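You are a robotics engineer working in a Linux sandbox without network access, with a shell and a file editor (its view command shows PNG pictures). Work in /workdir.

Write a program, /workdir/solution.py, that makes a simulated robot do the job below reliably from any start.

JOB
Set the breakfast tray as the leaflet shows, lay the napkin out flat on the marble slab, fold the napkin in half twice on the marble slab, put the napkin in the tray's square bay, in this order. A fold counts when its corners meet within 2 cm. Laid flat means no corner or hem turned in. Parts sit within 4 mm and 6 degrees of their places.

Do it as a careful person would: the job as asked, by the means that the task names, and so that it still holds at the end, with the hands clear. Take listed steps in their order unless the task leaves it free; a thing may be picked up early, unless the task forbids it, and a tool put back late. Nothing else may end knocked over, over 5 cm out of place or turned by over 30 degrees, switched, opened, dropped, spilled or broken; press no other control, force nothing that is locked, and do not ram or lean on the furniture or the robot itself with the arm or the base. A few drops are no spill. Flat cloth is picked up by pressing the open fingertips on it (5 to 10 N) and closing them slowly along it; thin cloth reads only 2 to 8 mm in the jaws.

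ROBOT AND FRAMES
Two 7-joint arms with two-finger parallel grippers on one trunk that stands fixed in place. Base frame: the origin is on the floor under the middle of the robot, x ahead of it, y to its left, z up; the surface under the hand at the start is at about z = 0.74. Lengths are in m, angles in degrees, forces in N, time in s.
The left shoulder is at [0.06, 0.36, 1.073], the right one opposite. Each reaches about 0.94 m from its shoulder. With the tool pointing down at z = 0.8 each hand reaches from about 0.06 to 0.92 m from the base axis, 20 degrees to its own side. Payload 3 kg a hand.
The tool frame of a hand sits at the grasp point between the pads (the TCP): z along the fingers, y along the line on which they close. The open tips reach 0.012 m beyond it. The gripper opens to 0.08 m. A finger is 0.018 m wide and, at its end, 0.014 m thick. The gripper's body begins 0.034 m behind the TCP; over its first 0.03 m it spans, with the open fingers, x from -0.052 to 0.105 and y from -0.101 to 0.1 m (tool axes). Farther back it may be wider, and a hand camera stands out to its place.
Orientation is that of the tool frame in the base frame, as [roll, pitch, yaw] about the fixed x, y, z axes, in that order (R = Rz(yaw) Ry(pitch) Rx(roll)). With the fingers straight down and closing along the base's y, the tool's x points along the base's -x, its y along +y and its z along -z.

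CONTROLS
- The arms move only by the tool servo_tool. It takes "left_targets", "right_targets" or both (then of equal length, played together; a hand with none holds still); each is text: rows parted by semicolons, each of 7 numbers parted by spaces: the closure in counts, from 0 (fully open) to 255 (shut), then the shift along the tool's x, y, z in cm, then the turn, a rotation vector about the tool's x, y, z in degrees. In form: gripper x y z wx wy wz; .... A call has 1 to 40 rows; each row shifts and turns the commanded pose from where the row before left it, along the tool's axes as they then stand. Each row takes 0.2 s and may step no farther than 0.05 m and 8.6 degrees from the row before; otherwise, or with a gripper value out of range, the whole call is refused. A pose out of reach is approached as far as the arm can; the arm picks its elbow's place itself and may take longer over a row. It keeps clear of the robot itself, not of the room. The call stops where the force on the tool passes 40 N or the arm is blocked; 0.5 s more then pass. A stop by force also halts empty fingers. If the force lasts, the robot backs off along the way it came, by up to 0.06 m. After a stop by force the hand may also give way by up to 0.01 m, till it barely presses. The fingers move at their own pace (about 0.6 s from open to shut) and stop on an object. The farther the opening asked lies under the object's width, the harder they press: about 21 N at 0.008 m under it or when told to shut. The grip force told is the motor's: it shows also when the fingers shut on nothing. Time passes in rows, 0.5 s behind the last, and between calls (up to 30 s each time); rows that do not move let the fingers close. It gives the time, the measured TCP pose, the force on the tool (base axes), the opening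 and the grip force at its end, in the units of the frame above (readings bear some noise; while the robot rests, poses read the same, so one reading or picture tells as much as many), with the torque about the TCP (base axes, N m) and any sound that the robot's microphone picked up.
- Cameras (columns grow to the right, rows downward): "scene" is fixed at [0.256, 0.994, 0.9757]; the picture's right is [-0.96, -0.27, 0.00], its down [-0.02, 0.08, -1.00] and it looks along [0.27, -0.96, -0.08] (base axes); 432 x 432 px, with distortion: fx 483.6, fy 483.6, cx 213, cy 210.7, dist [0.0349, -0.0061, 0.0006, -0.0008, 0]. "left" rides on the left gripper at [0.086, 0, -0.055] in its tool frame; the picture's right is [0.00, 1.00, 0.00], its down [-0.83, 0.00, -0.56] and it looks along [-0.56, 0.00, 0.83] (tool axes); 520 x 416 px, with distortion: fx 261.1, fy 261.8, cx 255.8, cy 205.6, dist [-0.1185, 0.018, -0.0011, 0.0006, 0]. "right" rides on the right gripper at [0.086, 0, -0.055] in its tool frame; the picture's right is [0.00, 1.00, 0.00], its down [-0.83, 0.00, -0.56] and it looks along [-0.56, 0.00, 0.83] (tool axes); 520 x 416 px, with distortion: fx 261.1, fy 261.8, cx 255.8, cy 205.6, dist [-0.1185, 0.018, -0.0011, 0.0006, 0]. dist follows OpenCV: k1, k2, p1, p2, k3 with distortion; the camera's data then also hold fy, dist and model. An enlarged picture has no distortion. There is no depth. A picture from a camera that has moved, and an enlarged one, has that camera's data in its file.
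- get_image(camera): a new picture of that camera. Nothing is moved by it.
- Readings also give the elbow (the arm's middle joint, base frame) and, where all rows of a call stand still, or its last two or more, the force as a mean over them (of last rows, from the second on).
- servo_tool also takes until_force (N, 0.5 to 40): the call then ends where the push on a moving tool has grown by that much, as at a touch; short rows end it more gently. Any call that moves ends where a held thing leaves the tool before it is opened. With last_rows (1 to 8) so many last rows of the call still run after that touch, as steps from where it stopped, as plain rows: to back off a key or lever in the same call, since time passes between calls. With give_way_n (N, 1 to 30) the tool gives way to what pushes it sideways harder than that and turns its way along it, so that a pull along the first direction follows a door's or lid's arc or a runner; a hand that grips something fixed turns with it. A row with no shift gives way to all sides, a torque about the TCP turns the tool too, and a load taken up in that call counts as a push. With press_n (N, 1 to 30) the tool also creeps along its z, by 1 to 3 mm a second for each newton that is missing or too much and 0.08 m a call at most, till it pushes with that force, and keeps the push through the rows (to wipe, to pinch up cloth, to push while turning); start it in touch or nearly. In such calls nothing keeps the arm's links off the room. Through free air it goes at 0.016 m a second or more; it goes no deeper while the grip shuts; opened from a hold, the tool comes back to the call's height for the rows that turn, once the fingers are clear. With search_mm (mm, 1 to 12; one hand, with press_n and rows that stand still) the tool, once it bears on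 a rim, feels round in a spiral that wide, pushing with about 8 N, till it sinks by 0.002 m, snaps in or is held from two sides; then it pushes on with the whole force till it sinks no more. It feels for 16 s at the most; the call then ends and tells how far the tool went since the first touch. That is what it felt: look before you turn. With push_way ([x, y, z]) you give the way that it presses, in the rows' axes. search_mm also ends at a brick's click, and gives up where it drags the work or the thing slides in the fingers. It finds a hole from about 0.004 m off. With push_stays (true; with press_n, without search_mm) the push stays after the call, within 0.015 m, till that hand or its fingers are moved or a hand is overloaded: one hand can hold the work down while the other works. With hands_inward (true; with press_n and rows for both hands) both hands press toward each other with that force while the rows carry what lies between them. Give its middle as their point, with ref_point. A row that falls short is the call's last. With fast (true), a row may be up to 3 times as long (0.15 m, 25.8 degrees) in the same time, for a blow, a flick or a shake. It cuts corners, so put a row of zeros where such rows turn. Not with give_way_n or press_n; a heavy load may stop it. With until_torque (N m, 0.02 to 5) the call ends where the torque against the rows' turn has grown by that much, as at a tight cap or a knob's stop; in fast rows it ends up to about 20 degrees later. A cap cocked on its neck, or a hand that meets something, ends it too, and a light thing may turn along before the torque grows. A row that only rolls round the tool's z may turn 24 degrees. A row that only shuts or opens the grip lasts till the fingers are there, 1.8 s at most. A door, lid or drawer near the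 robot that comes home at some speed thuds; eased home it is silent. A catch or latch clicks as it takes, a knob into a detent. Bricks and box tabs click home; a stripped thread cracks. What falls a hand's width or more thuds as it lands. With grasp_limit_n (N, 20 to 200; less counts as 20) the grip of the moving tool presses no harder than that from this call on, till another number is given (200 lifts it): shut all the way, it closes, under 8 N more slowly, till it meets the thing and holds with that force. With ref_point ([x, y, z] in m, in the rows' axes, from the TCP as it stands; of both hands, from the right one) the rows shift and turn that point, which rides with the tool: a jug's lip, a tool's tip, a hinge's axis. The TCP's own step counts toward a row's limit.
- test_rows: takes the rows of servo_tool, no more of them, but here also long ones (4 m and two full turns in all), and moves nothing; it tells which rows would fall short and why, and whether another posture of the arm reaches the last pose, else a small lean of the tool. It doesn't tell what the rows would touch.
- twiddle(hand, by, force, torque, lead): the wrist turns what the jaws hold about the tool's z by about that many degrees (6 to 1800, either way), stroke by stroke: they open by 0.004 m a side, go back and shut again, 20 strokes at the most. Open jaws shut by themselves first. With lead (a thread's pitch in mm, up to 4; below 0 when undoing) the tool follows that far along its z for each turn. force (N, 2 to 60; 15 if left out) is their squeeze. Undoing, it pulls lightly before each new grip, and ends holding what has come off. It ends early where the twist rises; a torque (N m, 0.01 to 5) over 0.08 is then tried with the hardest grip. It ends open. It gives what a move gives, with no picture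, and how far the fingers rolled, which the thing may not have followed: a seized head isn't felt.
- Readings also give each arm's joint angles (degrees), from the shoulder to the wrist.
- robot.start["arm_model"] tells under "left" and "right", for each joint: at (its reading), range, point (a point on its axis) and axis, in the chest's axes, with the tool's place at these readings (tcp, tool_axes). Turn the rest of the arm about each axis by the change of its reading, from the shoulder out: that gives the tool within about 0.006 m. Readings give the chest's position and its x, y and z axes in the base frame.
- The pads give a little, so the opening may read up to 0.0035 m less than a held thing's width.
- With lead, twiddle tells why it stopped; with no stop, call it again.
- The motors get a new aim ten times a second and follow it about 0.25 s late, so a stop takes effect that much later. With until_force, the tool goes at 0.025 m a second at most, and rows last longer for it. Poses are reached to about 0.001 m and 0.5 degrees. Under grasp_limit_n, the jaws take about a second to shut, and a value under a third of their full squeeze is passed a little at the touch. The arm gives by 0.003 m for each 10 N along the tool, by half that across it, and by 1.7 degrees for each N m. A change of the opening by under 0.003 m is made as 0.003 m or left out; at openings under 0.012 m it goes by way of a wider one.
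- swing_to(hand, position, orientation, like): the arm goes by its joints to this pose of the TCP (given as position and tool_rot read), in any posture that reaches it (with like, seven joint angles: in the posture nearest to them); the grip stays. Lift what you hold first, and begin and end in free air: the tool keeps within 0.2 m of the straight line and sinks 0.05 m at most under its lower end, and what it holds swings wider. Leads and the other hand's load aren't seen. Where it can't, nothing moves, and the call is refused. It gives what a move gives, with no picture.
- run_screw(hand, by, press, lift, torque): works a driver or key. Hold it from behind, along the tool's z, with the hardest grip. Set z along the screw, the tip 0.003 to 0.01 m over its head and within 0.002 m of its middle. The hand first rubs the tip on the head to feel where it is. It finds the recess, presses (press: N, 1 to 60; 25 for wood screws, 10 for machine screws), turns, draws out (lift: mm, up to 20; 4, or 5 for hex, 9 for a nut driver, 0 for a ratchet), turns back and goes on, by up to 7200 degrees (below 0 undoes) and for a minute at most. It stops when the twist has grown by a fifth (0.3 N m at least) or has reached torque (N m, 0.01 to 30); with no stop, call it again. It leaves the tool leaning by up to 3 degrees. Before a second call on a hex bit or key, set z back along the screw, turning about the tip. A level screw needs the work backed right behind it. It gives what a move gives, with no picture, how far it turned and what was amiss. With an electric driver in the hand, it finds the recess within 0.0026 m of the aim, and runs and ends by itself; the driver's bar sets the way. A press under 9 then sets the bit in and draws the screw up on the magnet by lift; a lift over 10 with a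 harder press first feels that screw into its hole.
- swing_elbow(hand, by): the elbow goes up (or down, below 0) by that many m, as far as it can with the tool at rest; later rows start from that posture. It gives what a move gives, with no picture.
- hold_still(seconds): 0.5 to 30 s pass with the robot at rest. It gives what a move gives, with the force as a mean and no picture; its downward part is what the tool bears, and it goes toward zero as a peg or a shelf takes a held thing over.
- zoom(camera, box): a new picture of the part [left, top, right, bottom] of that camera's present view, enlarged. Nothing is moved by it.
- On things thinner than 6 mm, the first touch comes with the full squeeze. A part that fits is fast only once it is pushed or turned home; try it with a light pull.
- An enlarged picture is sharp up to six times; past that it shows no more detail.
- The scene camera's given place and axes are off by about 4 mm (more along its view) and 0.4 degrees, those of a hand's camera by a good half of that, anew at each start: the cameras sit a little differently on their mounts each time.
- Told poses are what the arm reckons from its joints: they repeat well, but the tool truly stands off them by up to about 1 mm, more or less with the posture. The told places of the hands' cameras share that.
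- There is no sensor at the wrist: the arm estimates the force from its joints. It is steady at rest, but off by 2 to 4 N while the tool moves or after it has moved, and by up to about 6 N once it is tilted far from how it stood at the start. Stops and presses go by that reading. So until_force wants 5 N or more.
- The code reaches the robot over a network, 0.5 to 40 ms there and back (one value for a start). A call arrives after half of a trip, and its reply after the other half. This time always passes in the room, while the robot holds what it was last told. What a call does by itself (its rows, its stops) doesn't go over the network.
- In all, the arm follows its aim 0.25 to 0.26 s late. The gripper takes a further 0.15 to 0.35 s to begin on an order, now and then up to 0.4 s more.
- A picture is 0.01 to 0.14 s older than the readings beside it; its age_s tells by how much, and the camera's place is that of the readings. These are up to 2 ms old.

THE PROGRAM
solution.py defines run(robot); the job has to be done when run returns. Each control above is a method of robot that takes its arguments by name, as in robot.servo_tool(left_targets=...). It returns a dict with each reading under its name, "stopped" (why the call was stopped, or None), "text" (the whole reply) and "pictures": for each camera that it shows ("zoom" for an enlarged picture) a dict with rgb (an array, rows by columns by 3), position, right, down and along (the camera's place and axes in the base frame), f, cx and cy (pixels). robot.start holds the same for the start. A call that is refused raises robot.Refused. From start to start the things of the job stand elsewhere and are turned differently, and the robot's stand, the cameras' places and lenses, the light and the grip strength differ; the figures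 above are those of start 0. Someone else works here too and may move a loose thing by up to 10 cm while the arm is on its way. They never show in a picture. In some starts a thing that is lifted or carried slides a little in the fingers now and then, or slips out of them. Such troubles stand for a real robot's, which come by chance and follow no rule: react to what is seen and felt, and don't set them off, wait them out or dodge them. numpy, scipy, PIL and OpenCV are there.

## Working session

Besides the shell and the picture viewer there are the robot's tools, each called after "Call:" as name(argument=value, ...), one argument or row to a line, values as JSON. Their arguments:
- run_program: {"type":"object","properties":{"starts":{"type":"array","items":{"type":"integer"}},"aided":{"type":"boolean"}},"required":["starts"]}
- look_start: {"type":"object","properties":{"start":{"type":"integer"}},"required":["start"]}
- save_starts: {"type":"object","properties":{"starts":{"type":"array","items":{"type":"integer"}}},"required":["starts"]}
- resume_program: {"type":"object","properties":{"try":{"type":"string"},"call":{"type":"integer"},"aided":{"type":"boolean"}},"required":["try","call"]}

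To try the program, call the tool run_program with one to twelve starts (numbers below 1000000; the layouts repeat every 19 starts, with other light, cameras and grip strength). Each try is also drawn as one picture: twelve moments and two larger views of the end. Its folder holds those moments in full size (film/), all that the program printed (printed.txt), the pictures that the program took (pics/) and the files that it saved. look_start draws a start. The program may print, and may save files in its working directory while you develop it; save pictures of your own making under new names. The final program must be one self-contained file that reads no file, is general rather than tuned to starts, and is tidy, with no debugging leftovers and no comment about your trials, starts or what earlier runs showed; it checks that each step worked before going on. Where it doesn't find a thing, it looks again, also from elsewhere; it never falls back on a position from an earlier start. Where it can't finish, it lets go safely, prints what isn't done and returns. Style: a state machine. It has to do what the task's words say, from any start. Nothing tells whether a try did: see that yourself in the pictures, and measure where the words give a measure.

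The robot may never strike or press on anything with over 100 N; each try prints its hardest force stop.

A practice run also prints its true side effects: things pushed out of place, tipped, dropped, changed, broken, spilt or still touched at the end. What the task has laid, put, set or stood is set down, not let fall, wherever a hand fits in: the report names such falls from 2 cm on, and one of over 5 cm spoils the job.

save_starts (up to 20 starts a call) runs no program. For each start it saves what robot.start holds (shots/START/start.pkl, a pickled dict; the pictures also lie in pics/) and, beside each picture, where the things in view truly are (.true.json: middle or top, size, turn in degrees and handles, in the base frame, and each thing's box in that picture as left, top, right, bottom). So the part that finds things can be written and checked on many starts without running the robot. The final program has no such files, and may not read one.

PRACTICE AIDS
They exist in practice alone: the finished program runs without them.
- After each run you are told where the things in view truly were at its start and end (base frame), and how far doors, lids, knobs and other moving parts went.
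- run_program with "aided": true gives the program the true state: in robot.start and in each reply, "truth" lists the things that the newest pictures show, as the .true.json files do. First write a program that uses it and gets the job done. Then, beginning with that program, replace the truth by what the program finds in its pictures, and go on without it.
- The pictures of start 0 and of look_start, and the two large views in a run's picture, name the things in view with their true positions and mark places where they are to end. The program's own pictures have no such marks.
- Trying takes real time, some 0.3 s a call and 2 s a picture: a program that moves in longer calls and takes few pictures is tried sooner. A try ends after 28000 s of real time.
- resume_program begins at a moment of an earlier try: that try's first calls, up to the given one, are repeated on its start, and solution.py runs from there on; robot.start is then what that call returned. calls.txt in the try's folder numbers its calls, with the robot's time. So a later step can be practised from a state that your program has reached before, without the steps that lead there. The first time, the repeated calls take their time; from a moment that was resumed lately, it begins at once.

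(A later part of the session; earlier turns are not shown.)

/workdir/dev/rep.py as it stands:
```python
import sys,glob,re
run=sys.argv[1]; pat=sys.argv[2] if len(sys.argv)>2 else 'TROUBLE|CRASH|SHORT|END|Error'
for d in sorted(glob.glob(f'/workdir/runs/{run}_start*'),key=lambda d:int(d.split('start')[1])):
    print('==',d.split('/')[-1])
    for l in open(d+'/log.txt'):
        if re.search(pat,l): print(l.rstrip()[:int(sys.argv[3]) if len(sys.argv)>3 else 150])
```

Call:
run_program(
  starts=[0,1,2,4,5,6],
)

```text
start 0: the program ran to its end; ended at 418 s after 301 calls; force stops 0; side effects: none; picture: runs/012_start0/film.png
truly, at the start (base frame, m): blue coffee beaker middle [0.46, 0.215, 0.773], turned 96.0 degrees; small honey pot middle [0.704, 0.304, 0.766], turned 170.0 degrees; yellow egg cup middle [0.799, 0.211, 0.763], turned -121.0 degrees; boiled egg middle [0.585, 0.213, 0.767], turned -59.0 degrees; salt shaker middle [0.571, 0.343, 0.769], turned -16.0 degrees; pepper shaker middle [0.379, 0.354, 0.769], turned -150.0 degrees; green butter pot middle [0.323, 0.207, 0.754], turned -157.0 degrees; napkin middle [0.409, -0.063, 0.755], its own corners [[0.443, -0.031, 0.741], [0.498, -0.092, 0.759], [0.437, -0.183, 0.741], [0.303, 0.031, 0.743]], 33% lying open; marble slab top [0.495, -0.06, 0.74], turned 90.0 degrees; tray's square bay top [0.421, -0.406, 0.747], turned -90.0 degrees; wooden egg rest middle [0.46, 0.32, 0.749], turned -90.0 degrees; red feeder roof middle [0.525, 0.5, 0.78], turned 0.0 degrees; breakfast leaflet middle [0.738, -0.061, 0.873], turned -94.0 degrees; fat ball middle [0.355, 0.45, 0.781], turned -90.0 degrees; breakfast tray middle [0.488, -0.406, 0.756], turned -90.0 degrees; fat ball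 middle [0.355, 0.53, 0.781], turned -90.0 degrees
truly, at the end (base frame, m): blue coffee beaker middle [0.627, -0.478, 0.78], turned -9.0 degrees; small honey pot middle [0.625, -0.333, 0.773], turned 80.0 degrees; yellow egg cup middle [0.799, 0.211, 0.763], turned -121.0 degrees; boiled egg middle [0.564, 0.041, 0.767], turned -89.0 degrees; salt shaker middle [0.554, -0.335, 0.776], turned -2.0 degrees; pepper shaker middle [0.554, -0.474, 0.776], turned 90.0 degrees; green butter pot middle [0.549, -0.406, 0.761], turned 128.0 degrees; napkin middle [0.409, -0.063, 0.755], its own corners [[0.443, -0.031, 0.741], [0.498, -0.092, 0.759], [0.437, -0.183, 0.741], [0.303, 0.031, 0.743]], 33% lying open; marble slab top [0.495, -0.06, 0.74], turned 90.0 degrees; tray's square bay top [0.421, -0.406, 0.747], turned -90.0 degrees; fat ball middle [0.355, 0.53, 0.781], turned -90.0 degrees; fat ball middle [0.355, 0.61, 0.781], turned -90.0 degrees; slotted plant pot middle [0.355, -0.61, 0.771], turned -90.0 degrees; fat ball middle [0.355, 0.45, 0.781], turned -90.0 degrees; level float middle [0.44, -0.605, 0.785], turned -90.0 degrees; slotted plant pot middle [0.355, -0.693, 0.771], turned -90.0 degrees

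start 1: the program ran to its end; ended at 550 s after 415 calls; force stops 0; side effects: none; picture: runs/012_start1/film.png
truly, at the start (base frame, m): blue coffee beaker middle [0.672, 0.2, 0.773], turned -5.0 degrees; small honey pot middle [0.672, 0.307, 0.766], turned 75.0 degrees; yellow egg cup middle [0.588, 0.185, 0.763], turned -89.0 degrees; boiled egg middle [0.45, 0.362, 0.767], turned 161.0 degrees; salt shaker middle [0.512, 0.217, 0.769], turned 134.0 degrees; pepper shaker middle [0.744, 0.307, 0.769], turned 138.0 degrees; green butter pot middle [0.451, 0.226, 0.754], turned -135.0 degrees; napkin middle [0.537, -0.094, 0.753], its own corners [[0.565, -0.07, 0.74], [0.629, -0.139, 0.75], [0.541, -0.24, 0.741], [0.404, -0.033, 0.742]], 35% lying open; marble slab top [0.595, -0.06, 0.74], turned 90.0 degrees; tray's square bay top [0.521, -0.406, 0.747], turned -90.0 degrees; breakfast tray middle [0.588, -0.406, 0.756], turned -90.0 degrees; wooden egg rest middle [0.56, 0.32, 0.749], turned -90.0 degrees; cork stopper middle [0.615, -0.603, 0.765], turned -90.0 degrees; level float middle [0.54, -0.605, 0.785], turned -90.0 degrees; breakfast leaflet middle [0.821, -0.058, 0.873], turned -88.0 degrees; clear sight tube middle [0.685, -0.605, 0.774], turned -90.0 degrees
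truly, at the end (base frame, m): blue coffee beaker middle [0.728, -0.478, 0.78], turned -95.0 degrees; small honey pot middle [0.726, -0.334, 0.773], turned -161.0 degrees; yellow egg cup middle [0.711, -0.405, 0.77], turned -103.0 degrees; boiled egg middle [0.711, -0.405, 0.802], turned 132.0 degrees; salt shaker middle [0.586, -0.485, 0.762], turned -110.0 degrees; pepper shaker middle [0.654, -0.476, 0.776], turned 29.0 degrees; green butter pot middle [0.451, 0.226, 0.754], turned -135.0 degrees; napkin middle [0.537, -0.094, 0.753], its own corners [[0.565, -0.07, 0.74], [0.629, -0.139, 0.75], [0.541, -0.24, 0.741], [0.404, -0.033, 0.742]], 35% lying open; marble slab top [0.595, -0.06, 0.74], turned 90.0 degrees; tray's square bay top [0.521, -0.406, 0.747], turned -90.0 degrees; fat ball middle [0.455, 0.53, 0.781], turned -90.0 degrees; fat ball middle [0.455, 0.61, 0.781], turned -90.0 degrees; slotted plant pot middle [0.455, -0.61, 0.771], turned -90.0 degrees; fat ball middle [0.455, 0.45, 0.781], turned -90.0 degrees; slotted plant pot middle [0.455, -0.693, 0.771], turned -90.0 degrees; level float middle [0.54, -0.605, 0.785], turned -90.0 degrees

start 2: the program ran to its end; ended at 395 s after 295 calls; force stops 0; side effects: none; picture: runs/012_start2/film.png
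truly, at the start (base frame, m): blue coffee beaker middle [0.672, 0.186, 0.773], turned 3.0 degrees; small honey pot middle [0.627, 0.346, 0.766], turned 31.0 degrees; yellow egg cup middle [0.807, 0.224, 0.763], turned 154.0 degrees; boiled egg middle [0.515, 0.178, 0.767], turned 150.0 degrees; salt shaker middle [0.61, 0.202, 0.769], turned -177.0 degrees; pepper shaker middle [0.435, 0.189, 0.769], turned -88.0 degrees; green butter pot middle [0.377, 0.278, 0.754], turned 22.0 degrees; napkin middle [0.513, -0.109, 0.757], its own corners [[0.552, -0.064, 0.741], [0.596, -0.12, 0.759], [0.563, -0.176, 0.749], [0.392, -0.033, 0.741]], 31% lying open; marble slab top [0.545, -0.06, 0.74], turned 90.0 degrees; tray's square bay top [0.471, -0.406, 0.747], turned -90.0 degrees; wooden egg rest middle [0.51, 0.32, 0.749], turned -90.0 degrees; breakfast tray middle [0.538, -0.406, 0.756], turned -90.0 degrees; fat ball middle [0.405, 0.45, 0.781], turned -90.0 degrees; red feeder roof middle [0.575, 0.5, 0.78], turned 0.0 degrees; fat ball middle [0.405, 0.53, 0.781], turned -90.0 degrees; level float middle [0.49, -0.605, 0.785], turned -90.0 degrees
truly, at the end (base frame, m): blue coffee beaker middle [0.676, -0.479, 0.78], turned -86.0 degrees; small honey pot middle [0.676, -0.335, 0.773], turned -28.0 degrees; yellow egg cup middle [0.661, -0.406, 0.77], turned -176.0 degrees; boiled egg middle [0.661, -0.406, 0.802], turned 135.0 degrees; salt shaker middle [0.605, -0.336, 0.776], turned 83.0 degrees; pepper shaker middle [0.605, -0.475, 0.776], turned -151.0 degrees; napkin middle [0.513, -0.109, 0.757], its own corners [[0.552, -0.064, 0.741], [0.596, -0.12, 0.759], [0.563, -0.176, 0.749], [0.392, -0.033, 0.741]], 31% lying open; marble slab top [0.545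, -0.06, 0.74], turned 90.0 degrees; tray's square bay top [0.471, -0.406, 0.747], turned -90.0 degrees; slotted plant pot middle [0.405, -0.61, 0.771], turned -90.0 degrees; slotted plant pot middle [0.405, -0.693, 0.771], turned -90.0 degrees; level float middle [0.49, -0.605, 0.785], turned -90.0 degrees; cork stopper middle [0.565, -0.603, 0.765], turned -90.0 degrees; slotted plant pot middle [0.405, -0.776, 0.771], turned -90.0 degrees; red feeder roof middle [0.575, 0.5, 0.78], turned 0.0 degrees; clear sight tube middle [0.635, -0.605, 0.774], turned -90.0 degrees

start 4: the program ran to its end; ended at 840 s after 1808 calls; force stops 0; side effects: none; picture: runs/012_start4/film.png
truly, at the start (base frame, m): blue coffee beaker middle [0.742, 0.414, 0.773], turned -73.0 degrees; small honey pot middle [0.644, 0.435, 0.766], turned 94.0 degrees; yellow egg cup middle [0.421, 0.345, 0.763], turned 30.0 degrees; boiled egg middle [0.739, 0.501, 0.767], turned 53.0 degrees; salt shaker middle [0.387, 0.495, 0.769], turned -3.0 degrees; pepper shaker middle [0.602, 0.37, 0.769], turned 33.0 degrees; green butter pot middle [0.365, 0.44, 0.754], turned 70.0 degrees; napkin middle [0.522, 0.062, 0.757], its own corners [[0.542, 0.096, 0.741], [0.621, 0.05, 0.767], [0.554, -0.043, 0.741], [0.385, 0.116, 0.741]], 37% lying open; tray's square bay top [0.471, -0.256, 0.747], turned -90.0 degrees; wooden egg rest middle [0.51, 0.47, 0.749], turned -90.0 degrees; fat ball middle [0.405, 0.6, 0.781], turned -90.0 degrees; breakfast tray middle [0.538, -0.256, 0.756], turned -90.0 degrees
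truly, at the end (base frame, m): blue coffee beaker middle [0.678, -0.328, 0.78], turned 137.0 degrees; small honey pot middle [0.644, 0.435, 0.766], turned 94.0 degrees; yellow egg cup middle [0.661, -0.255, 0.77], turned -19.0 degrees; boiled egg middle [0.739, 0.501, 0.767], turned 53.0 degrees; salt shaker middle [0.387, 0.495, 0.769], turned -3.0 degrees; pepper shaker middle [0.602, 0.37, 0.769], turned 33.0 degrees; green butter pot middle [0.396, 0.227, 0.754], turned -20.0 degrees; napkin middle [0.522, 0.062, 0.757], its own corners [[0.542, 0.096, 0.741], [0.621, 0.05, 0.767], [0.554, -0.043, 0.741], [0.385, 0.116, 0.741]], 37% lying open; tray's square bay top [0.471, -0.256, 0.747], turned -90.0 degrees; slotted plant pot middle [0.405, -0.543, 0.771], turned -90.0 degrees; slotted plant pot middle [0.405, -0.626, 0.771], turned -90.0 degrees; slotted plant pot middle [0.405, -0.46, 0.771], turned -90.0 degrees; parsley seedling middle [0.405, -0.703, 0.787], turned -90.0 degrees; level float middle [0.49, -0.455, 0.785], turned -90.0 degrees; bamboo deck middle [0.494, -0.655, 0.763], turned -90.0 degrees; wooden egg rest middle [0.51, 0.47, 0.749], turned -90.0 degrees

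start 5: the program ran to its end; ended at 432 s after 317 calls; force stops 0; side effects: none; picture: runs/012_start5/film.png
truly, at the start (base frame, m): blue coffee beaker middle [0.81, 0.248, 0.773], turned 38.0 degrees; small honey pot middle [0.751, 0.333, 0.766], turned -120.0 degrees; yellow egg cup middle [0.634, 0.227, 0.763], turned -93.0 degrees; boiled egg middle [0.71, 0.234, 0.767], turned -140.0 degrees; salt shaker middle [0.544, 0.224, 0.769], turned 178.0 degrees; pepper shaker middle [0.489, 0.233, 0.769], turned -145.0 degrees; napkin middle [0.638, -0.044, 0.756], its own corners [[0.654, -0.016, 0.741], [0.733, -0.039, 0.743], [0.705, -0.144, 0.742], [0.497, 0.008, 0.741]], 34% lying open; marble slab top [0.645, -0.06, 0.74], turned 90.0 degrees; tray's square bay top [0.571, -0.406, 0.747], turned -90.0 degrees; short roof peg middle [0.5, 0.697, 0.767], turned -90.0 degrees; short roof peg middle [0.545, 0.697, 0.767], turned -90.0 degrees; fat ball middle [0.505, 0.61, 0.781], turned -90.0 degrees; fat ball middle [0.505, 0.53, 0.781], turned -90.0 degrees; joinery board middle [0.63, 0.775, 0.759], turned -90.0 degrees; feeder floor middle [0.685, 0.775, 0.776], turned -90.0 degrees; fat ball middle [0.505, 0.45, 0.781], turned -90.0 degrees
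truly, at the end (base frame, m): blue coffee beaker middle [0.775, -0.478, 0.78], turned -67.0 degrees; small honey pot middle [0.775, -0.335, 0.773], turned 61.0 degrees; yellow egg cup middle [0.761, -0.405, 0.77], turned -166.0 degrees; boiled egg middle [0.761, -0.405, 0.802], turned 116.0 degrees; salt shaker middle [0.705, -0.336, 0.776], turned 133.0 degrees; pepper shaker middle [0.705, -0.476, 0.776], turned 155.0 degrees; green butter pot middle [0.474, 0.098, 0.754], turned 111.0 degrees; napkin middle [0.638, -0.044, 0.756], its own corners [[0.654, -0.016, 0.741], [0.733, -0.039, 0.743], [0.705, -0.144, 0.742], [0.497, 0.008, 0.741]], 34% lying open; marble slab top [0.645, -0.06, 0.74], turned 90.0 degrees; tray's square bay top [0.571, -0.406, 0.747], turned -90.0 degrees; slotted plant pot middle [0.505, -0.61, 0.771], turned -90.0 degrees; fat ball middle [0.505, 0.45, 0.781], turned -90.0 degrees; slotted plant pot middle [0.505, -0.693, 0.771], turned -90.0 degrees; short roof peg middle [0.545, 0.697, 0.767], turned -90.0 degrees; level float middle [0.59, -0.605, 0.785], turned -90.0 degrees; slotted plant pot middle [0.505, -0.776, 0.771], turned -90.0 degrees

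start 6: the program ran to its end; ended at 525 s after 389 calls; force stops 0; side effects: none; picture: runs/012_start6/film.png
truly, at the start (base frame, m): blue coffee beaker middle [0.737, 0.303, 0.773], turned 149.0 degrees; small honey pot middle [0.827, 0.339, 0.766], turned 22.0 degrees; yellow egg cup middle [0.624, 0.276, 0.763], turned 163.0 degrees; boiled egg middle [0.533, 0.246, 0.767], turned 13.0 degrees; salt shaker middle [0.69, 0.406, 0.769], turned -18.0 degrees; pepper shaker middle [0.488, 0.316, 0.769], turned 83.0 degrees; green butter pot middle [0.478, 0.37, 0.754], turned 176.0 degrees; napkin middle [0.621, -0.012, 0.755], its own corners [[0.653, 0.0, 0.741], [0.675, -0.08, 0.741], [0.563, -0.175, 0.741], [0.544, 0.111, 0.741]], 40% lying open; marble slab top [0.645, -0.01, 0.74], turned 90.0 degrees; tray's square bay top [0.571, -0.356, 0.747], turned -90.0 degrees; fat ball middle [0.505, 0.66, 0.781], turned -90.0 degrees; fat ball middle [0.505, 0.58, 0.781], turned -90.0 degrees; breakfast tray middle [0.638, -0.356, 0.756], turned -90.0 degrees; short roof peg middle [0.5, 0.747, 0.767], turned -90.0 degrees; short roof peg middle [0.545, 0.747, 0.767], turned -90.0 degrees; fat ball middle [0.505, 0.5, 0.781], turned -90.0 degrees
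truly, at the end (base frame, m): blue coffee beaker middle [0.776, -0.428, 0.78], turned 44.0 degrees; small honey pot middle [0.776, -0.284, 0.773], turned 7.0 degrees; yellow egg cup middle [0.761, -0.356, 0.77], turned 102.0 degrees; boiled egg middle [0.761, -0.356, 0.802], turned -33.0 degrees; salt shaker middle [0.478, -0.172, 0.769], turned -2.0 degrees; pepper shaker middle [0.705, -0.426, 0.776], turned 98.0 degrees; green butter pot middle [0.475, 0.168, 0.754], turned 41.0 degrees; napkin middle [0.621, -0.012, 0.755], its own corners [[0.653, 0.0, 0.741], [0.675, -0.08, 0.741], [0.563, -0.175, 0.741], [0.544, 0.111, 0.741]], 40% lying open; marble slab top [0.645, -0.01, 0.74], turned 90.0 degrees; tray's square bay top [0.571, -0.356, 0.747], turned -90.0 degrees; fat ball middle [0.505, 0.58, 0.781], turned -90.0 degrees; slotted plant pot middle [0.505, -0.56, 0.771], turned -90.0 degrees; fat ball middle [0.505, 0.5, 0.781], turned -90.0 degrees; slotted plant pot middle [0.505, -0.643, 0.771], turned -90.0 degrees; slotted plant pot middle [0.505, -0.726, 0.771], turned -90.0 degrees; level float middle [0.59, -0.555, 0.785], turned -90.0 degrees
```

```bash
cd /workdir && ls && wc -l src/*.py && python3 dev/rep.py 012 | head -80
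```

```text
dev
pics
runs
shots
solution.py
src
start0
view
  339 src/10_base.py
   69 src/20_calib.py
   94 src/25_outlines.py
  116 src/30_parts.py
  170 src/40_room.py
  269 src/50_tray.py
   63 src/90_job.py
 1120 total
== 012_start0
SHORT left [-0.061  -0.0014  0.191   9.9823  0.492   0.1793] [  0.8014   0.2106   1.0761 -90.     -12.      -0.    ] clock: 64.5
TROUBLE the left hand was stopped on its way (fell short)
SHORT left [-0.0513 -0.0135  0.1948  7.5288  0.3246  0.2481] [  0.8018   0.2103   1.0751 -75.     -11.5911  -3.1058] clock: 83.6
TROUBLE the left hand was stopped on its way (fell short)
SHORT left [-0.0613 -0.0014  0.1913  9.3986  0.3299  0.0682] [  0.8017   0.2105   1.0761 -90.     -12.      -0.    ] clock: 104.2
TROUBLE the left hand was stopped on its way (fell short)
TROUBLE no hand can get at the egg
TROUBLE no hand can get at the egg
TROUBLE no hand can get at the egg
TROUBLE the pepper shaker is not where it was
END 417.7
== 012_start1
TROUBLE the butter pot is not where it was
TROUBLE the butter pot is not where it was
TROUBLE the butter pot is not where it was
TROUBLE the salt shaker is not seated
TROUBLE the salt shaker is nowhere to be seen
TROUBLE the salt shaker is nowhere to be seen
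TROUBLE the pepper shaker is not where it was
END 550.4
== 012_start2
TROUBLE the butter pot is not where it was
TROUBLE the butter pot is not where it was
TROUBLE the butter pot is not where it was
TROUBLE the salt shaker is not where it was
END 395.4
== 012_start4
TROUBLE the egg cup is not seated
TROUBLE the egg cup is not where it was
TROUBLE the egg cup is not where it was
TROUBLE no hand can get at the egg
TROUBLE no hand can get at the egg
TROUBLE no hand can get at the egg
TROUBLE the honey pot is nowhere to be seen
TROUBLE the honey pot is nowhere to be seen
TROUBLE the honey pot is nowhere to be seen
SHORT left [  0.0347  -0.3326  -0.1225 -44.7     -8.4407  -8.5296] [0.36 0.56 1.05 0.   0.   0.  ] clock: 596.2
TROUBLE no hand can get at the butter pot
SHORT left [  0.031   -0.3575  -0.132  -30.1127  -7.3593 -12.494 ] [0.36 0.56 1.05 0.   0.   0.  ] clock: 606.3
SHORT left [  0.0305  -0.3575  -0.129  -30.5129  -7.5479 -12.6146] [0.36 0.56 1.05 0.   0.   0.  ] clock: 611.6
SHORT left [  0.0301  -0.3566  -0.1261 -30.5     -7.7146 -13.0968] [0.36 0.56 1.05 0.   0.   0.  ] clock: 615.1
TROUBLE the butter pot is nowhere to be seen
SHORT left [  0.0311  -0.3571  -0.1341 -29.9247  -7.2038 -12.1225] [0.36 0.56 1.05 0.   0.   0.  ] clock: 633.1
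SHORT left [  0.0305  -0.3555  -0.1313 -29.9     -7.3776 -12.8301] [0.36 0.56 1.05 0.   0.   0.  ] clock: 638.3
SHORT left [  0.031   -0.3557  -0.1287 -29.9     -7.3776 -12.8301] [0.36 0.56 1.05 0.   0.   0.  ] clock: 641.8
TROUBLE the butter pot is nowhere to be seen
SHORT left [  0.0305  -0.3572  -0.1322 -30.5249  -7.3811 -12.1325] [0.36 0.56 1.05 0.   0.   0.  ] clock: 659.9
SHORT left [  0.0305  -0.357   -0.1294 -30.4     -7.4893 -12.7652] [0.36 0.56 1.05 0.   0.   0.  ] clock: 665.2
SHORT left [  0.0302  -0.3558  -0.1268 -30.4     -7.5399 -12.8515] [0.36 0.56 1.05 0.   0.   0.  ] clock: 668.8
TROUBLE no hand can get at the salt shaker
SHORT left [  0.0318  -0.3576  -0.1325 -30.1125  -7.259  -12.321 ] [0.36 0.56 1.05 0.   0.   0.  ] clock: 687.6
SHORT left [  0.031   -0.3563  -0.1296 -30.1516  -7.722  -12.5147] [0.36 0.56 1.05 0.   0.   0.  ] clock: 692.9
SHORT left [  0.031   -0.3563  -0.1266 -30.64    -7.9986 -12.9286] [0.36 0.56 1.05 0.   0.   0.  ] clock: 696.4
TROUBLE the salt shaker is nowhere to be seen
SHORT left [  0.0305  -0.3572  -0.1343 -29.6876  -6.8982 -12.2977] [0.36 0.56 1.05 0.   0.   0.  ] clock: 714.4
SHORT left [  0.0306  -0.3566  -0.131  -29.774   -7.1797 -12.9434] [0.36 0.56 1.05 0.   0.   0.  ] clock: 719.7
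SHORT left [  0.0303  -0.3557  -0.1281 -30.0735  -7.3977 -13.1652] [0.36 0.56 1.05 0.   0.   0.  ] clock: 723.1
TROUBLE the salt shaker is nowhere to be seen
SHORT left [  0.0313  -0.3573  -0.1345 -29.9246  -7.1539 -12.0358] [0.36 0.56 1.05 0.   0.   0.  ] clock: 741.1
SHORT left [  0.0309  -0.356   -0.1318 -30.      -7.35   -12.7306] [0.36 0.56 1.05 0.   0.   0.  ] clock: 746.4
SHORT left [  0.0305  -0.3562  -0.1289 -30.3263  -7.7426 -12.8488] [0.36 0.56 1.05 0.   0.   0.  ] clock: 749.8
TROUBLE no hand can get at the pepper shaker
SHORT left [  0.0311  -0.3573  -0.1351 -29.9     -7.0785 -12.3099] [0.36 0.56 1.05 0.   0.   0.  ] clock: 768.1
SHORT left [  0.0307  -0.3559  -0.1322 -29.9125  -7.1661 -12.2596] [0.36 0.56 1.05 0.   0.   0.  ] clock: 773.4
SHORT left [  0.0308  -0.3561  -0.1293 -29.9869  -7.3624 -12.9543] [0.36 0.56 1.05 0.   0.   0.  ] clock: 776.9
TROUBLE no hand can get at the pepper shaker
SHORT left [  0.0306  -0.3563  -0.1334 -30.0125  -7.1875 -12.247 ] [0.36 0.56 1.05 0.   0.   0.  ] clock: 795.0
SHORT left [  0.0307  -0.3561  -0.1305 -30.4384  -7.6496 -12.4391] [0.36 0.56 1.05 0.   0.   0.  ] clock: 800.3
SHORT left [  0.0302  -0.3553  -0.1284 -30.4384  -7.6496 -12.4391] [0.36 0.56 1.05 0.   0.   0.  ] clock: 803.8
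TROUBLE no hand can get at the pepper shaker
SHORT left [  0.0316  -0.3566  -0.132  -29.9871  -7.2624 -12.7811] [0.36 0.56 1.05 0.   0.   0.  ] clock: 822.3
SHORT left [  0.0316  -0.3571  -0.1291 -29.9871  -7.2624 -12.7811] [0.36 0.56 1.05 0.   0.   0.  ] clock: 827.5
SHORT left [  0.0309  -0.3557  -0.126  -30.4265  -7.8156 -12.9215] [0.36 0.56 1.05 0.   0.   0.  ] clock: 831.0
END 839.7
== 012_start5
TROUBLE the egg cup is not where it was
TROUBLE no hand can get at the butter pot
TROUBLE no hand can get at the butter pot
TROUBLE no hand can get at the butter pot
```

```bash
cd /workdir && cat src/10_base.py
```

```text
"""Sets the breakfast tray, lays the napkin flat, folds it twice and puts it in the tray's bay."""
import copy

import cv2
import numpy as np
from scipy import ndimage, optimize
from scipy.spatial.transform import Rotation

TABLE = 0.74
UP = np.array([0.0, 0.0, 1.0])
HANDS = ("left", "right")
SIDE = {"left": 1, "right": -1}
OTHER = {"left": "right", "right": "left"}
SHOULDER = {"left": np.array([0.06, 0.36]), "right": np.array([0.06, -0.36])}
WRIST_RANGE = {"left": (-195, 105), "right": (-105, 195)}
OPEN = 0.08
TIP = 0.012
CAMERA_AT = np.array([0.0855, 0.0, -0.054])
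CAMERA_PITCH = 34.0


class Trouble(Exception):
    """A step did not work out."""


# ---------------------------------------------------------------- geometry

def unit(degrees):
    a = np.radians(degrees)
    return np.stack([np.cos(a), np.sin(a)], -1)


def bearing(v):
    v = np.asarray(v)
    return np.degrees(np.arctan2(v[..., 1], v[..., 0]))


def wrap(degrees, period=360.0):
    return (degrees + period / 2) % period - period / 2


def norm(v):
    return np.linalg.norm(v, axis=-1)


def lift(xy, z):
    xy = np.asarray(xy, float)[..., :2]
    return np.concatenate([xy, np.broadcast_to(z, xy.shape[:-1])[..., None]], -1)


def to_world(frame, points):
    """Points given in a planar frame (x, y, heading) as points of the base frame."""
    points = np.array(points, float)
    points[..., :2] = frame[:2] + points[..., :1] * unit(frame[2]) + points[..., 1:2] * unit(frame[2] + 90)
    return points


def to_frame(frame, points):
    points = np.array(points, float)
    d = points[..., :2] - frame[:2]
    points[..., :2] = np.stack([d @ unit(frame[2]), d @ unit(frame[2] + 90)], -1)
    return points


def turned(v, about, degrees):
    return Rotation.from_rotvec(np.multiply(about, degrees), degrees=True).apply(v)


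def pose(xy, z, yaw, pitch=0.0, lean=(0.0, 0.0)):
    """A tool pose as (x, y, z, yaw, tilt about x, tilt about y).

    Yaw is the way the camera faces. Pitch tilts the wrist that way, about the closing line; lean tilts it
    toward a direction of the base frame, by the vector's length in degrees.
    """
    toward = pitch * unit(yaw) + lean
    return np.array([xy[0], xy[1], z, yaw, -toward[1], toward[0]], float)


def shifted(p, dx=0.0, dy=0.0, dz=0.0):
    return p + [dx, dy, dz, 0, 0, 0]


def at_height(p, z):
    return shifted(p, dz=z - p[2])


def axes(p):
    tilt = Rotation.from_rotvec([p[4], p[5], 0], degrees=True)
    return (tilt * Rotation.from_euler("z", p[3], degrees=True)).as_matrix() @ np.diag([-1.0, 1.0, -1.0])


def pose_from(position, rot, near_yaw):
    matrix = Rotation.from_euler("xyz", rot, degrees=True).as_matrix()
    up = -matrix[:, 2]
    axis = np.cross([0, 0, 1], up)
    tilt = axis / max(norm(axis), 1e-9) * np.arccos(np.clip(up[2], -1, 1))
    yaw = bearing(-(Rotation.from_rotvec(-tilt).as_matrix() @ matrix)[:, 0])
    return np.array([*position, near_yaw + wrap(yaw - near_yaw), *np.degrees(tilt[:2])])


def viewpoint(target, distance, yaw, slant=0.0):
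    """The pose whose camera looks at a table point from that far, slanted from straight down."""
    p = pose((0, 0), 0, yaw, CAMERA_PITCH - slant)
    back = np.array([*(-np.sin(np.radians(slant)) * unit(yaw)), np.cos(np.radians(slant))])
    p[:3] = lift(target, TABLE) + distance * back - axes(p) @ CAMERA_AT
    return p


def wrist_allows(hand, p):
    low, high = WRIST_RANGE[hand]
    return low <= p[3] - bearing(p[:2] - SHOULDER[hand]) <= high


# ---------------------------------------------------------------- pictures

def box_points(x, y, z):
    return np.array([[a, b, c] for a in x for b in y for c in z])


class View:
    """A picture of a hand camera with its place, corrected by that camera's calibration.

    Its tones are the logs of red over green and of green over blue, both zero on marble, and of the brightness.
    """

    def __init__(self, picture, tool, opening, correction, white):
        self.rgb, self.white = picture["rgb"], white
        self.size = np.array(self.rgb.shape[1::-1])
        self.focal = np.array([picture["f"], picture.get("fy", picture["f"])])
        self.middle = np.array([picture["cx"], picture["cy"]])
        self.dist = np.array(picture.get("dist", np.zeros(5)), float)
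        self.told_position = np.array(picture["position"], float)
        self.told_axes = np.array([picture["right"], picture["down"], picture["along"]], float).T
        self.tool, self.opening = tool, opening
        self.correct(correction)
        self.free = self._unhidden()
        log = np.log(cv2.GaussianBlur(self.rgb.astype(np.float32), (0, 0), 0.9) + 8)
        red, green, blue = np.moveaxis(log, -1, 0)
        self.tones = np.float32(np.stack([red - green - white[0], green - blue - white[1], log.mean(-1)], -1))

    def correct(self, correction):
        """Applies a shift and a turn of the camera on its mount, and a shift in the base frame."""
        self.correction = correction
        self.position = self.told_position + self.told_axes @ correction[:3] + correction[6:]
        self.axes = self.told_axes @ Rotation.from_rotvec(correction[3:6]).as_matrix()

    def project(self, points):
        d = np.float32((np.asarray(points) - self.position) @ self.axes)
        depth = np.maximum(d[..., 2], 1e-3)
        x, y = np.clip(d[..., 0] / depth, -2, 2), np.clip(d[..., 1] / depth, -2, 2)
        k1, k2, p1, p2, _ = self.dist.tolist()
        r2 = x * x + y * y
        k = 1 + k1 * r2 + k2 * r2 * r2
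        bent = [x * k + 2 * p1 * x * y + p2 * (r2 + 2 * x * x), y * k + p1 * (r2 + 2 * y * y) + 2 * p2 * x * y]
        return np.stack(bent, -1) * self.focal + self.middle

    def ground(self, pixels, z=TABLE):
        """Where the rays of these pixels meet the level z."""
        flat = ((np.asarray(pixels, float) - self.middle) / self.focal).reshape(-1, 1, 2)
        rays = lift(cv2.undistortPoints(flat, np.eye(3), self.dist)[:, 0], 1.0) @ self.axes.T
        return (self.position + rays * ((z - self.position[2]) / rays[:, 2:]))[:, :2]

    def _unhidden(self):
        """The pixels that the hand's own fingers and body leave free."""
        free = np.ones(self.rgb.shape[:2], np.uint8)
        gap = self.opening / 2
        blocks = [box_points((-0.03, 0.022), (y, y + 0.04), (-0.04, -0.032)) for y in np.arange(-0.1, 0.09, 0.04)]
        for s in (-1, 1):
            pad = box_points((-0.011, 0.011), (s * (gap - 0.002), s * (gap + 0.016)), (-0.009, 0.014))
            root = box_points((-0.012, 0.012), (s * (gap + 0.004), s * (gap + 0.028)), (-0.04, -0.026))
            blocks += [pad, np.vstack([pad[::2], root])]
        for block in blocks:
            self._hide(free, self.tool[:3] + block @ axes(self.tool).T)
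        free[[0, -1]] = free[:, [0, -1]] = 0
        return free

    def _hide(self, free, points):
        cv2.fillConvexPoly(free, cv2.convexHull(np.round(self.project(points)).astype(np.int32)), 0)

    def behind(self, bodies):
        """The same view without what these bodies, each given by its points, cover."""
        view = copy.copy(self)
        view.free = self.free.copy()
        for points in bodies:
            self._hide(view.free, points)
        return view

    def sample(self, image, pixels, border=cv2.BORDER_REPLICATE):
        flat = np.asarray(pixels, np.float32).reshape(-1, 2)
        padded = np.pad(flat, ((0, -len(flat) % 512), (0, 0))).reshape(-1, 512, 2)
        values = cv2.remap(image, padded, None, cv2.INTER_LINEAR, borderMode=border)
        return values.reshape(-1, *image.shape[2:])[:len(flat)].reshape(*pixels.shape[:-1], *image.shape[2:])

    def sees(self, pixels):
        return self.sample(self.free, pixels, cv2.BORDER_CONSTANT) > 0

    def tones_at(self, points):
        """The tones at these points, and which of the points are in sight."""
        pixels = self.project(points)
        return self.sample(self.tones, pixels), self.sees(pixels)

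    def contrast(self, points, normals, reach, sharp=False):
        """How plainly an edge shows across each point, from 0 to 1, and which of the points are in sight.

        With sharp, what goes on changing outside the edge, as in soft shade or in print, does not count.
        """
        weights = np.float32([2.5, 2.0, 1.0])
        (inner, seen), (outer, seen_too) = (self.tones_at(points + s * reach * normals) for s in (-1, 1))
        step = norm((inner - outer) * weights)
        noise = norm((self.tones_at(points + 3 * reach * normals)[0] - outer) * weights) if sharp else 0.0
        return (step - noise) / (step + noise + 0.15), seen & seen_too


def make_grid(low, high, step):
    x, y = (np.arange(a, b + step / 2, step) for a, b in zip(low, high))
    return np.stack(np.meshgrid(x, y, indexing="ij"), -1)


# ---------------------------------------------------------------- the arms

def counts(opening):
    return int(round(np.clip(255 * (1 - opening / OPEN), 0, 255)))


class Arms:
    """Moves the hands to poses of the base frame and takes their pictures."""

    def __init__(self, robot):
        self.robot = robot
        self.reading = robot.start
        self.aim = {hand: np.zeros(6) for hand in HANDS}
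        self.aim = {hand: self.measured(hand) for hand in HANDS}
        self.closure = {hand: counts(self.opening(hand)) for hand in HANDS}
        self.correction = {hand: np.zeros(9) for hand in HANDS}
        self.white = {hand: np.array([0.11, 0.12]) for hand in HANDS}
        self.lens = {}

    def measured(self, hand):
        return pose_from(self.reading[hand + "_position"], self.reading[hand + "_tool_rot"], self.aim[hand][3])

    def opening(self, hand):
        return self.reading[hand + "_grip_width"]

    def force(self, hand):
        return np.array(self.reading.get(hand + "_mean force", self.reading[hand + "_force"]))

    def _track(self, paths, step, turn):
        """The poses, row by row, that take each hand through its waypoints in step with the other."""
        tracks = {hand: [self.aim[hand]] for hand in paths}
        for goals in zip(*paths.values()):
            spans = [goal - track[-1] for goal, track in zip(goals, tracks.values())]
            n = max(max(norm(s[:3]) / step, np.hypot(s[3], norm(s[4:])) * 1.15 / turn) for s in spans)
            n = max(1, int(np.ceil(n - 1e-6)))
            for span, track in zip(spans, tracks.values()):
                start = track[-1]
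                track += [start + span * (i + 1) / n for i in range(n)]
        return tracks

    def _rows(self, hand, track):
        rows = []
        for a, b in zip(track, track[1:]):
            shift = axes(a).T @ (b[:3] - a[:3]) * 100
            turn = Rotation.from_matrix(axes(a).T @ axes(b)).as_rotvec(degrees=True)
            rows.append(f"{self.closure[hand]} " + " ".join(f"{v:.4f}" for v in (*shift, *turn)))
        return rows

    def _servo(self, rows, **options):
        self.reading = self.robot.servo_tool(**{h + "_targets": ";".join(r) for h, r in rows.items()}, **options)
        return self.reading["stopped"]

    def move_both(self, paths, step=0.045, turn=8.4, settle=0, **options):
        """Runs the waypoints of one hand or both. Tells why the move ended early, or None."""
        tracks = self._track(paths, step, turn)
        tracks = {hand: track + [track[-1]] * settle for hand, track in tracks.items()}
        for first in range(0, len(next(iter(tracks.values()))) - 1, 40):
            part = {hand: track[first:first + 41] for hand, track in tracks.items()}
            stopped = self._servo({hand: self._rows(hand, track) for hand, track in part.items()}, **options)
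            for hand, track in part.items():
                self.aim[hand] = track[-1]
                miss = self.measured(hand) - track[-1]
                if stopped or norm(miss[:3]) > 0.003 or norm(miss[3:]) > 1.5:
                    self.aim[hand] = self.measured(hand)
                if not stopped and (norm(miss[:3]) > 0.012 or norm(miss[3:]) > 5):
                    stopped = "fell short"
                    print("SHORT", hand, miss, track[-1], self.reading["text"][:900])  #dev
            if stopped:
                return stopped
        return None

    def move(self, hand, *waypoints, **options):
        return self.move_both({hand: waypoints}, **options)

    def home_in(self, hand, goal, tolerance=0.0006):
        """Takes out what a free hand's measured pose still lacks of the goal."""
        for _ in range(3):
            miss = goal - self.measured(hand)
            if norm(miss[:3]) < tolerance and norm(miss[3:]) < 0.6:
                break
            if self.move(hand, self.aim[hand] + miss, settle=1):
                return
        self.aim[hand] = goal.copy()

    def reaches(self, paths):
        """Whether the arms can follow these waypoints from where they are."""
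        if not all(wrist_allows(hand, p) for hand, path in paths.items() for p in path):
            return False
        tracks = self._track(paths, 0.15, 30)
        rows = {hand + "_targets": ";".join(self._rows(hand, track)) for hand, track in tracks.items()}
        try:
            return "fall short" not in self.robot.test_rows(**rows)["text"]
        except self.robot.Refused:
            return False

    def set_opening(self, hand, opening):
        """The opening that the next move goes to."""
        self.closure[hand] = counts(opening)

    def grip(self, hand, *openings, **options):
        self.set_opening(hand, openings[-1])
        return self._servo({hand: [f"{counts(w)} 0 0 0 0 0 0" for w in openings]}, **options)

    def look(self, hand):
        picture = self.robot.get_image(camera=hand)["pictures"][hand]
        return View(picture, self.measured(hand), self.opening(hand), self.correction[hand], self.white[hand])

    def zoom(self, hand, points):
        """An enlarged picture that takes in these points, as far as the camera sees them."""
        whole = self.lens.get(hand) or self.look(hand)
        self.lens[hand] = whole
        tool = self.measured(hand)
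        in_tool = (np.reshape(points, (-1, 3)) - tool[:3]) @ axes(tool)
        pixels = whole.project(whole.tool[:3] + in_tool @ axes(whole.tool).T)
        low, high = np.clip(pixels.min(0), 0, whole.size), np.clip(pixels.max(0), 0, whole.size)
        span = whole.size * np.clip(np.max((high - low) / whole.size), 0.17, 1.0)
        corner = np.clip((low + high - span) / 2, 0, whole.size - span)
        box = [int(v) for v in (*corner, *(corner + span))]
        picture = self.robot.zoom(camera=hand, box=box)["pictures"]["zoom"]
        return View(picture, tool, self.opening(hand), self.correction[hand], self.white[hand])
```

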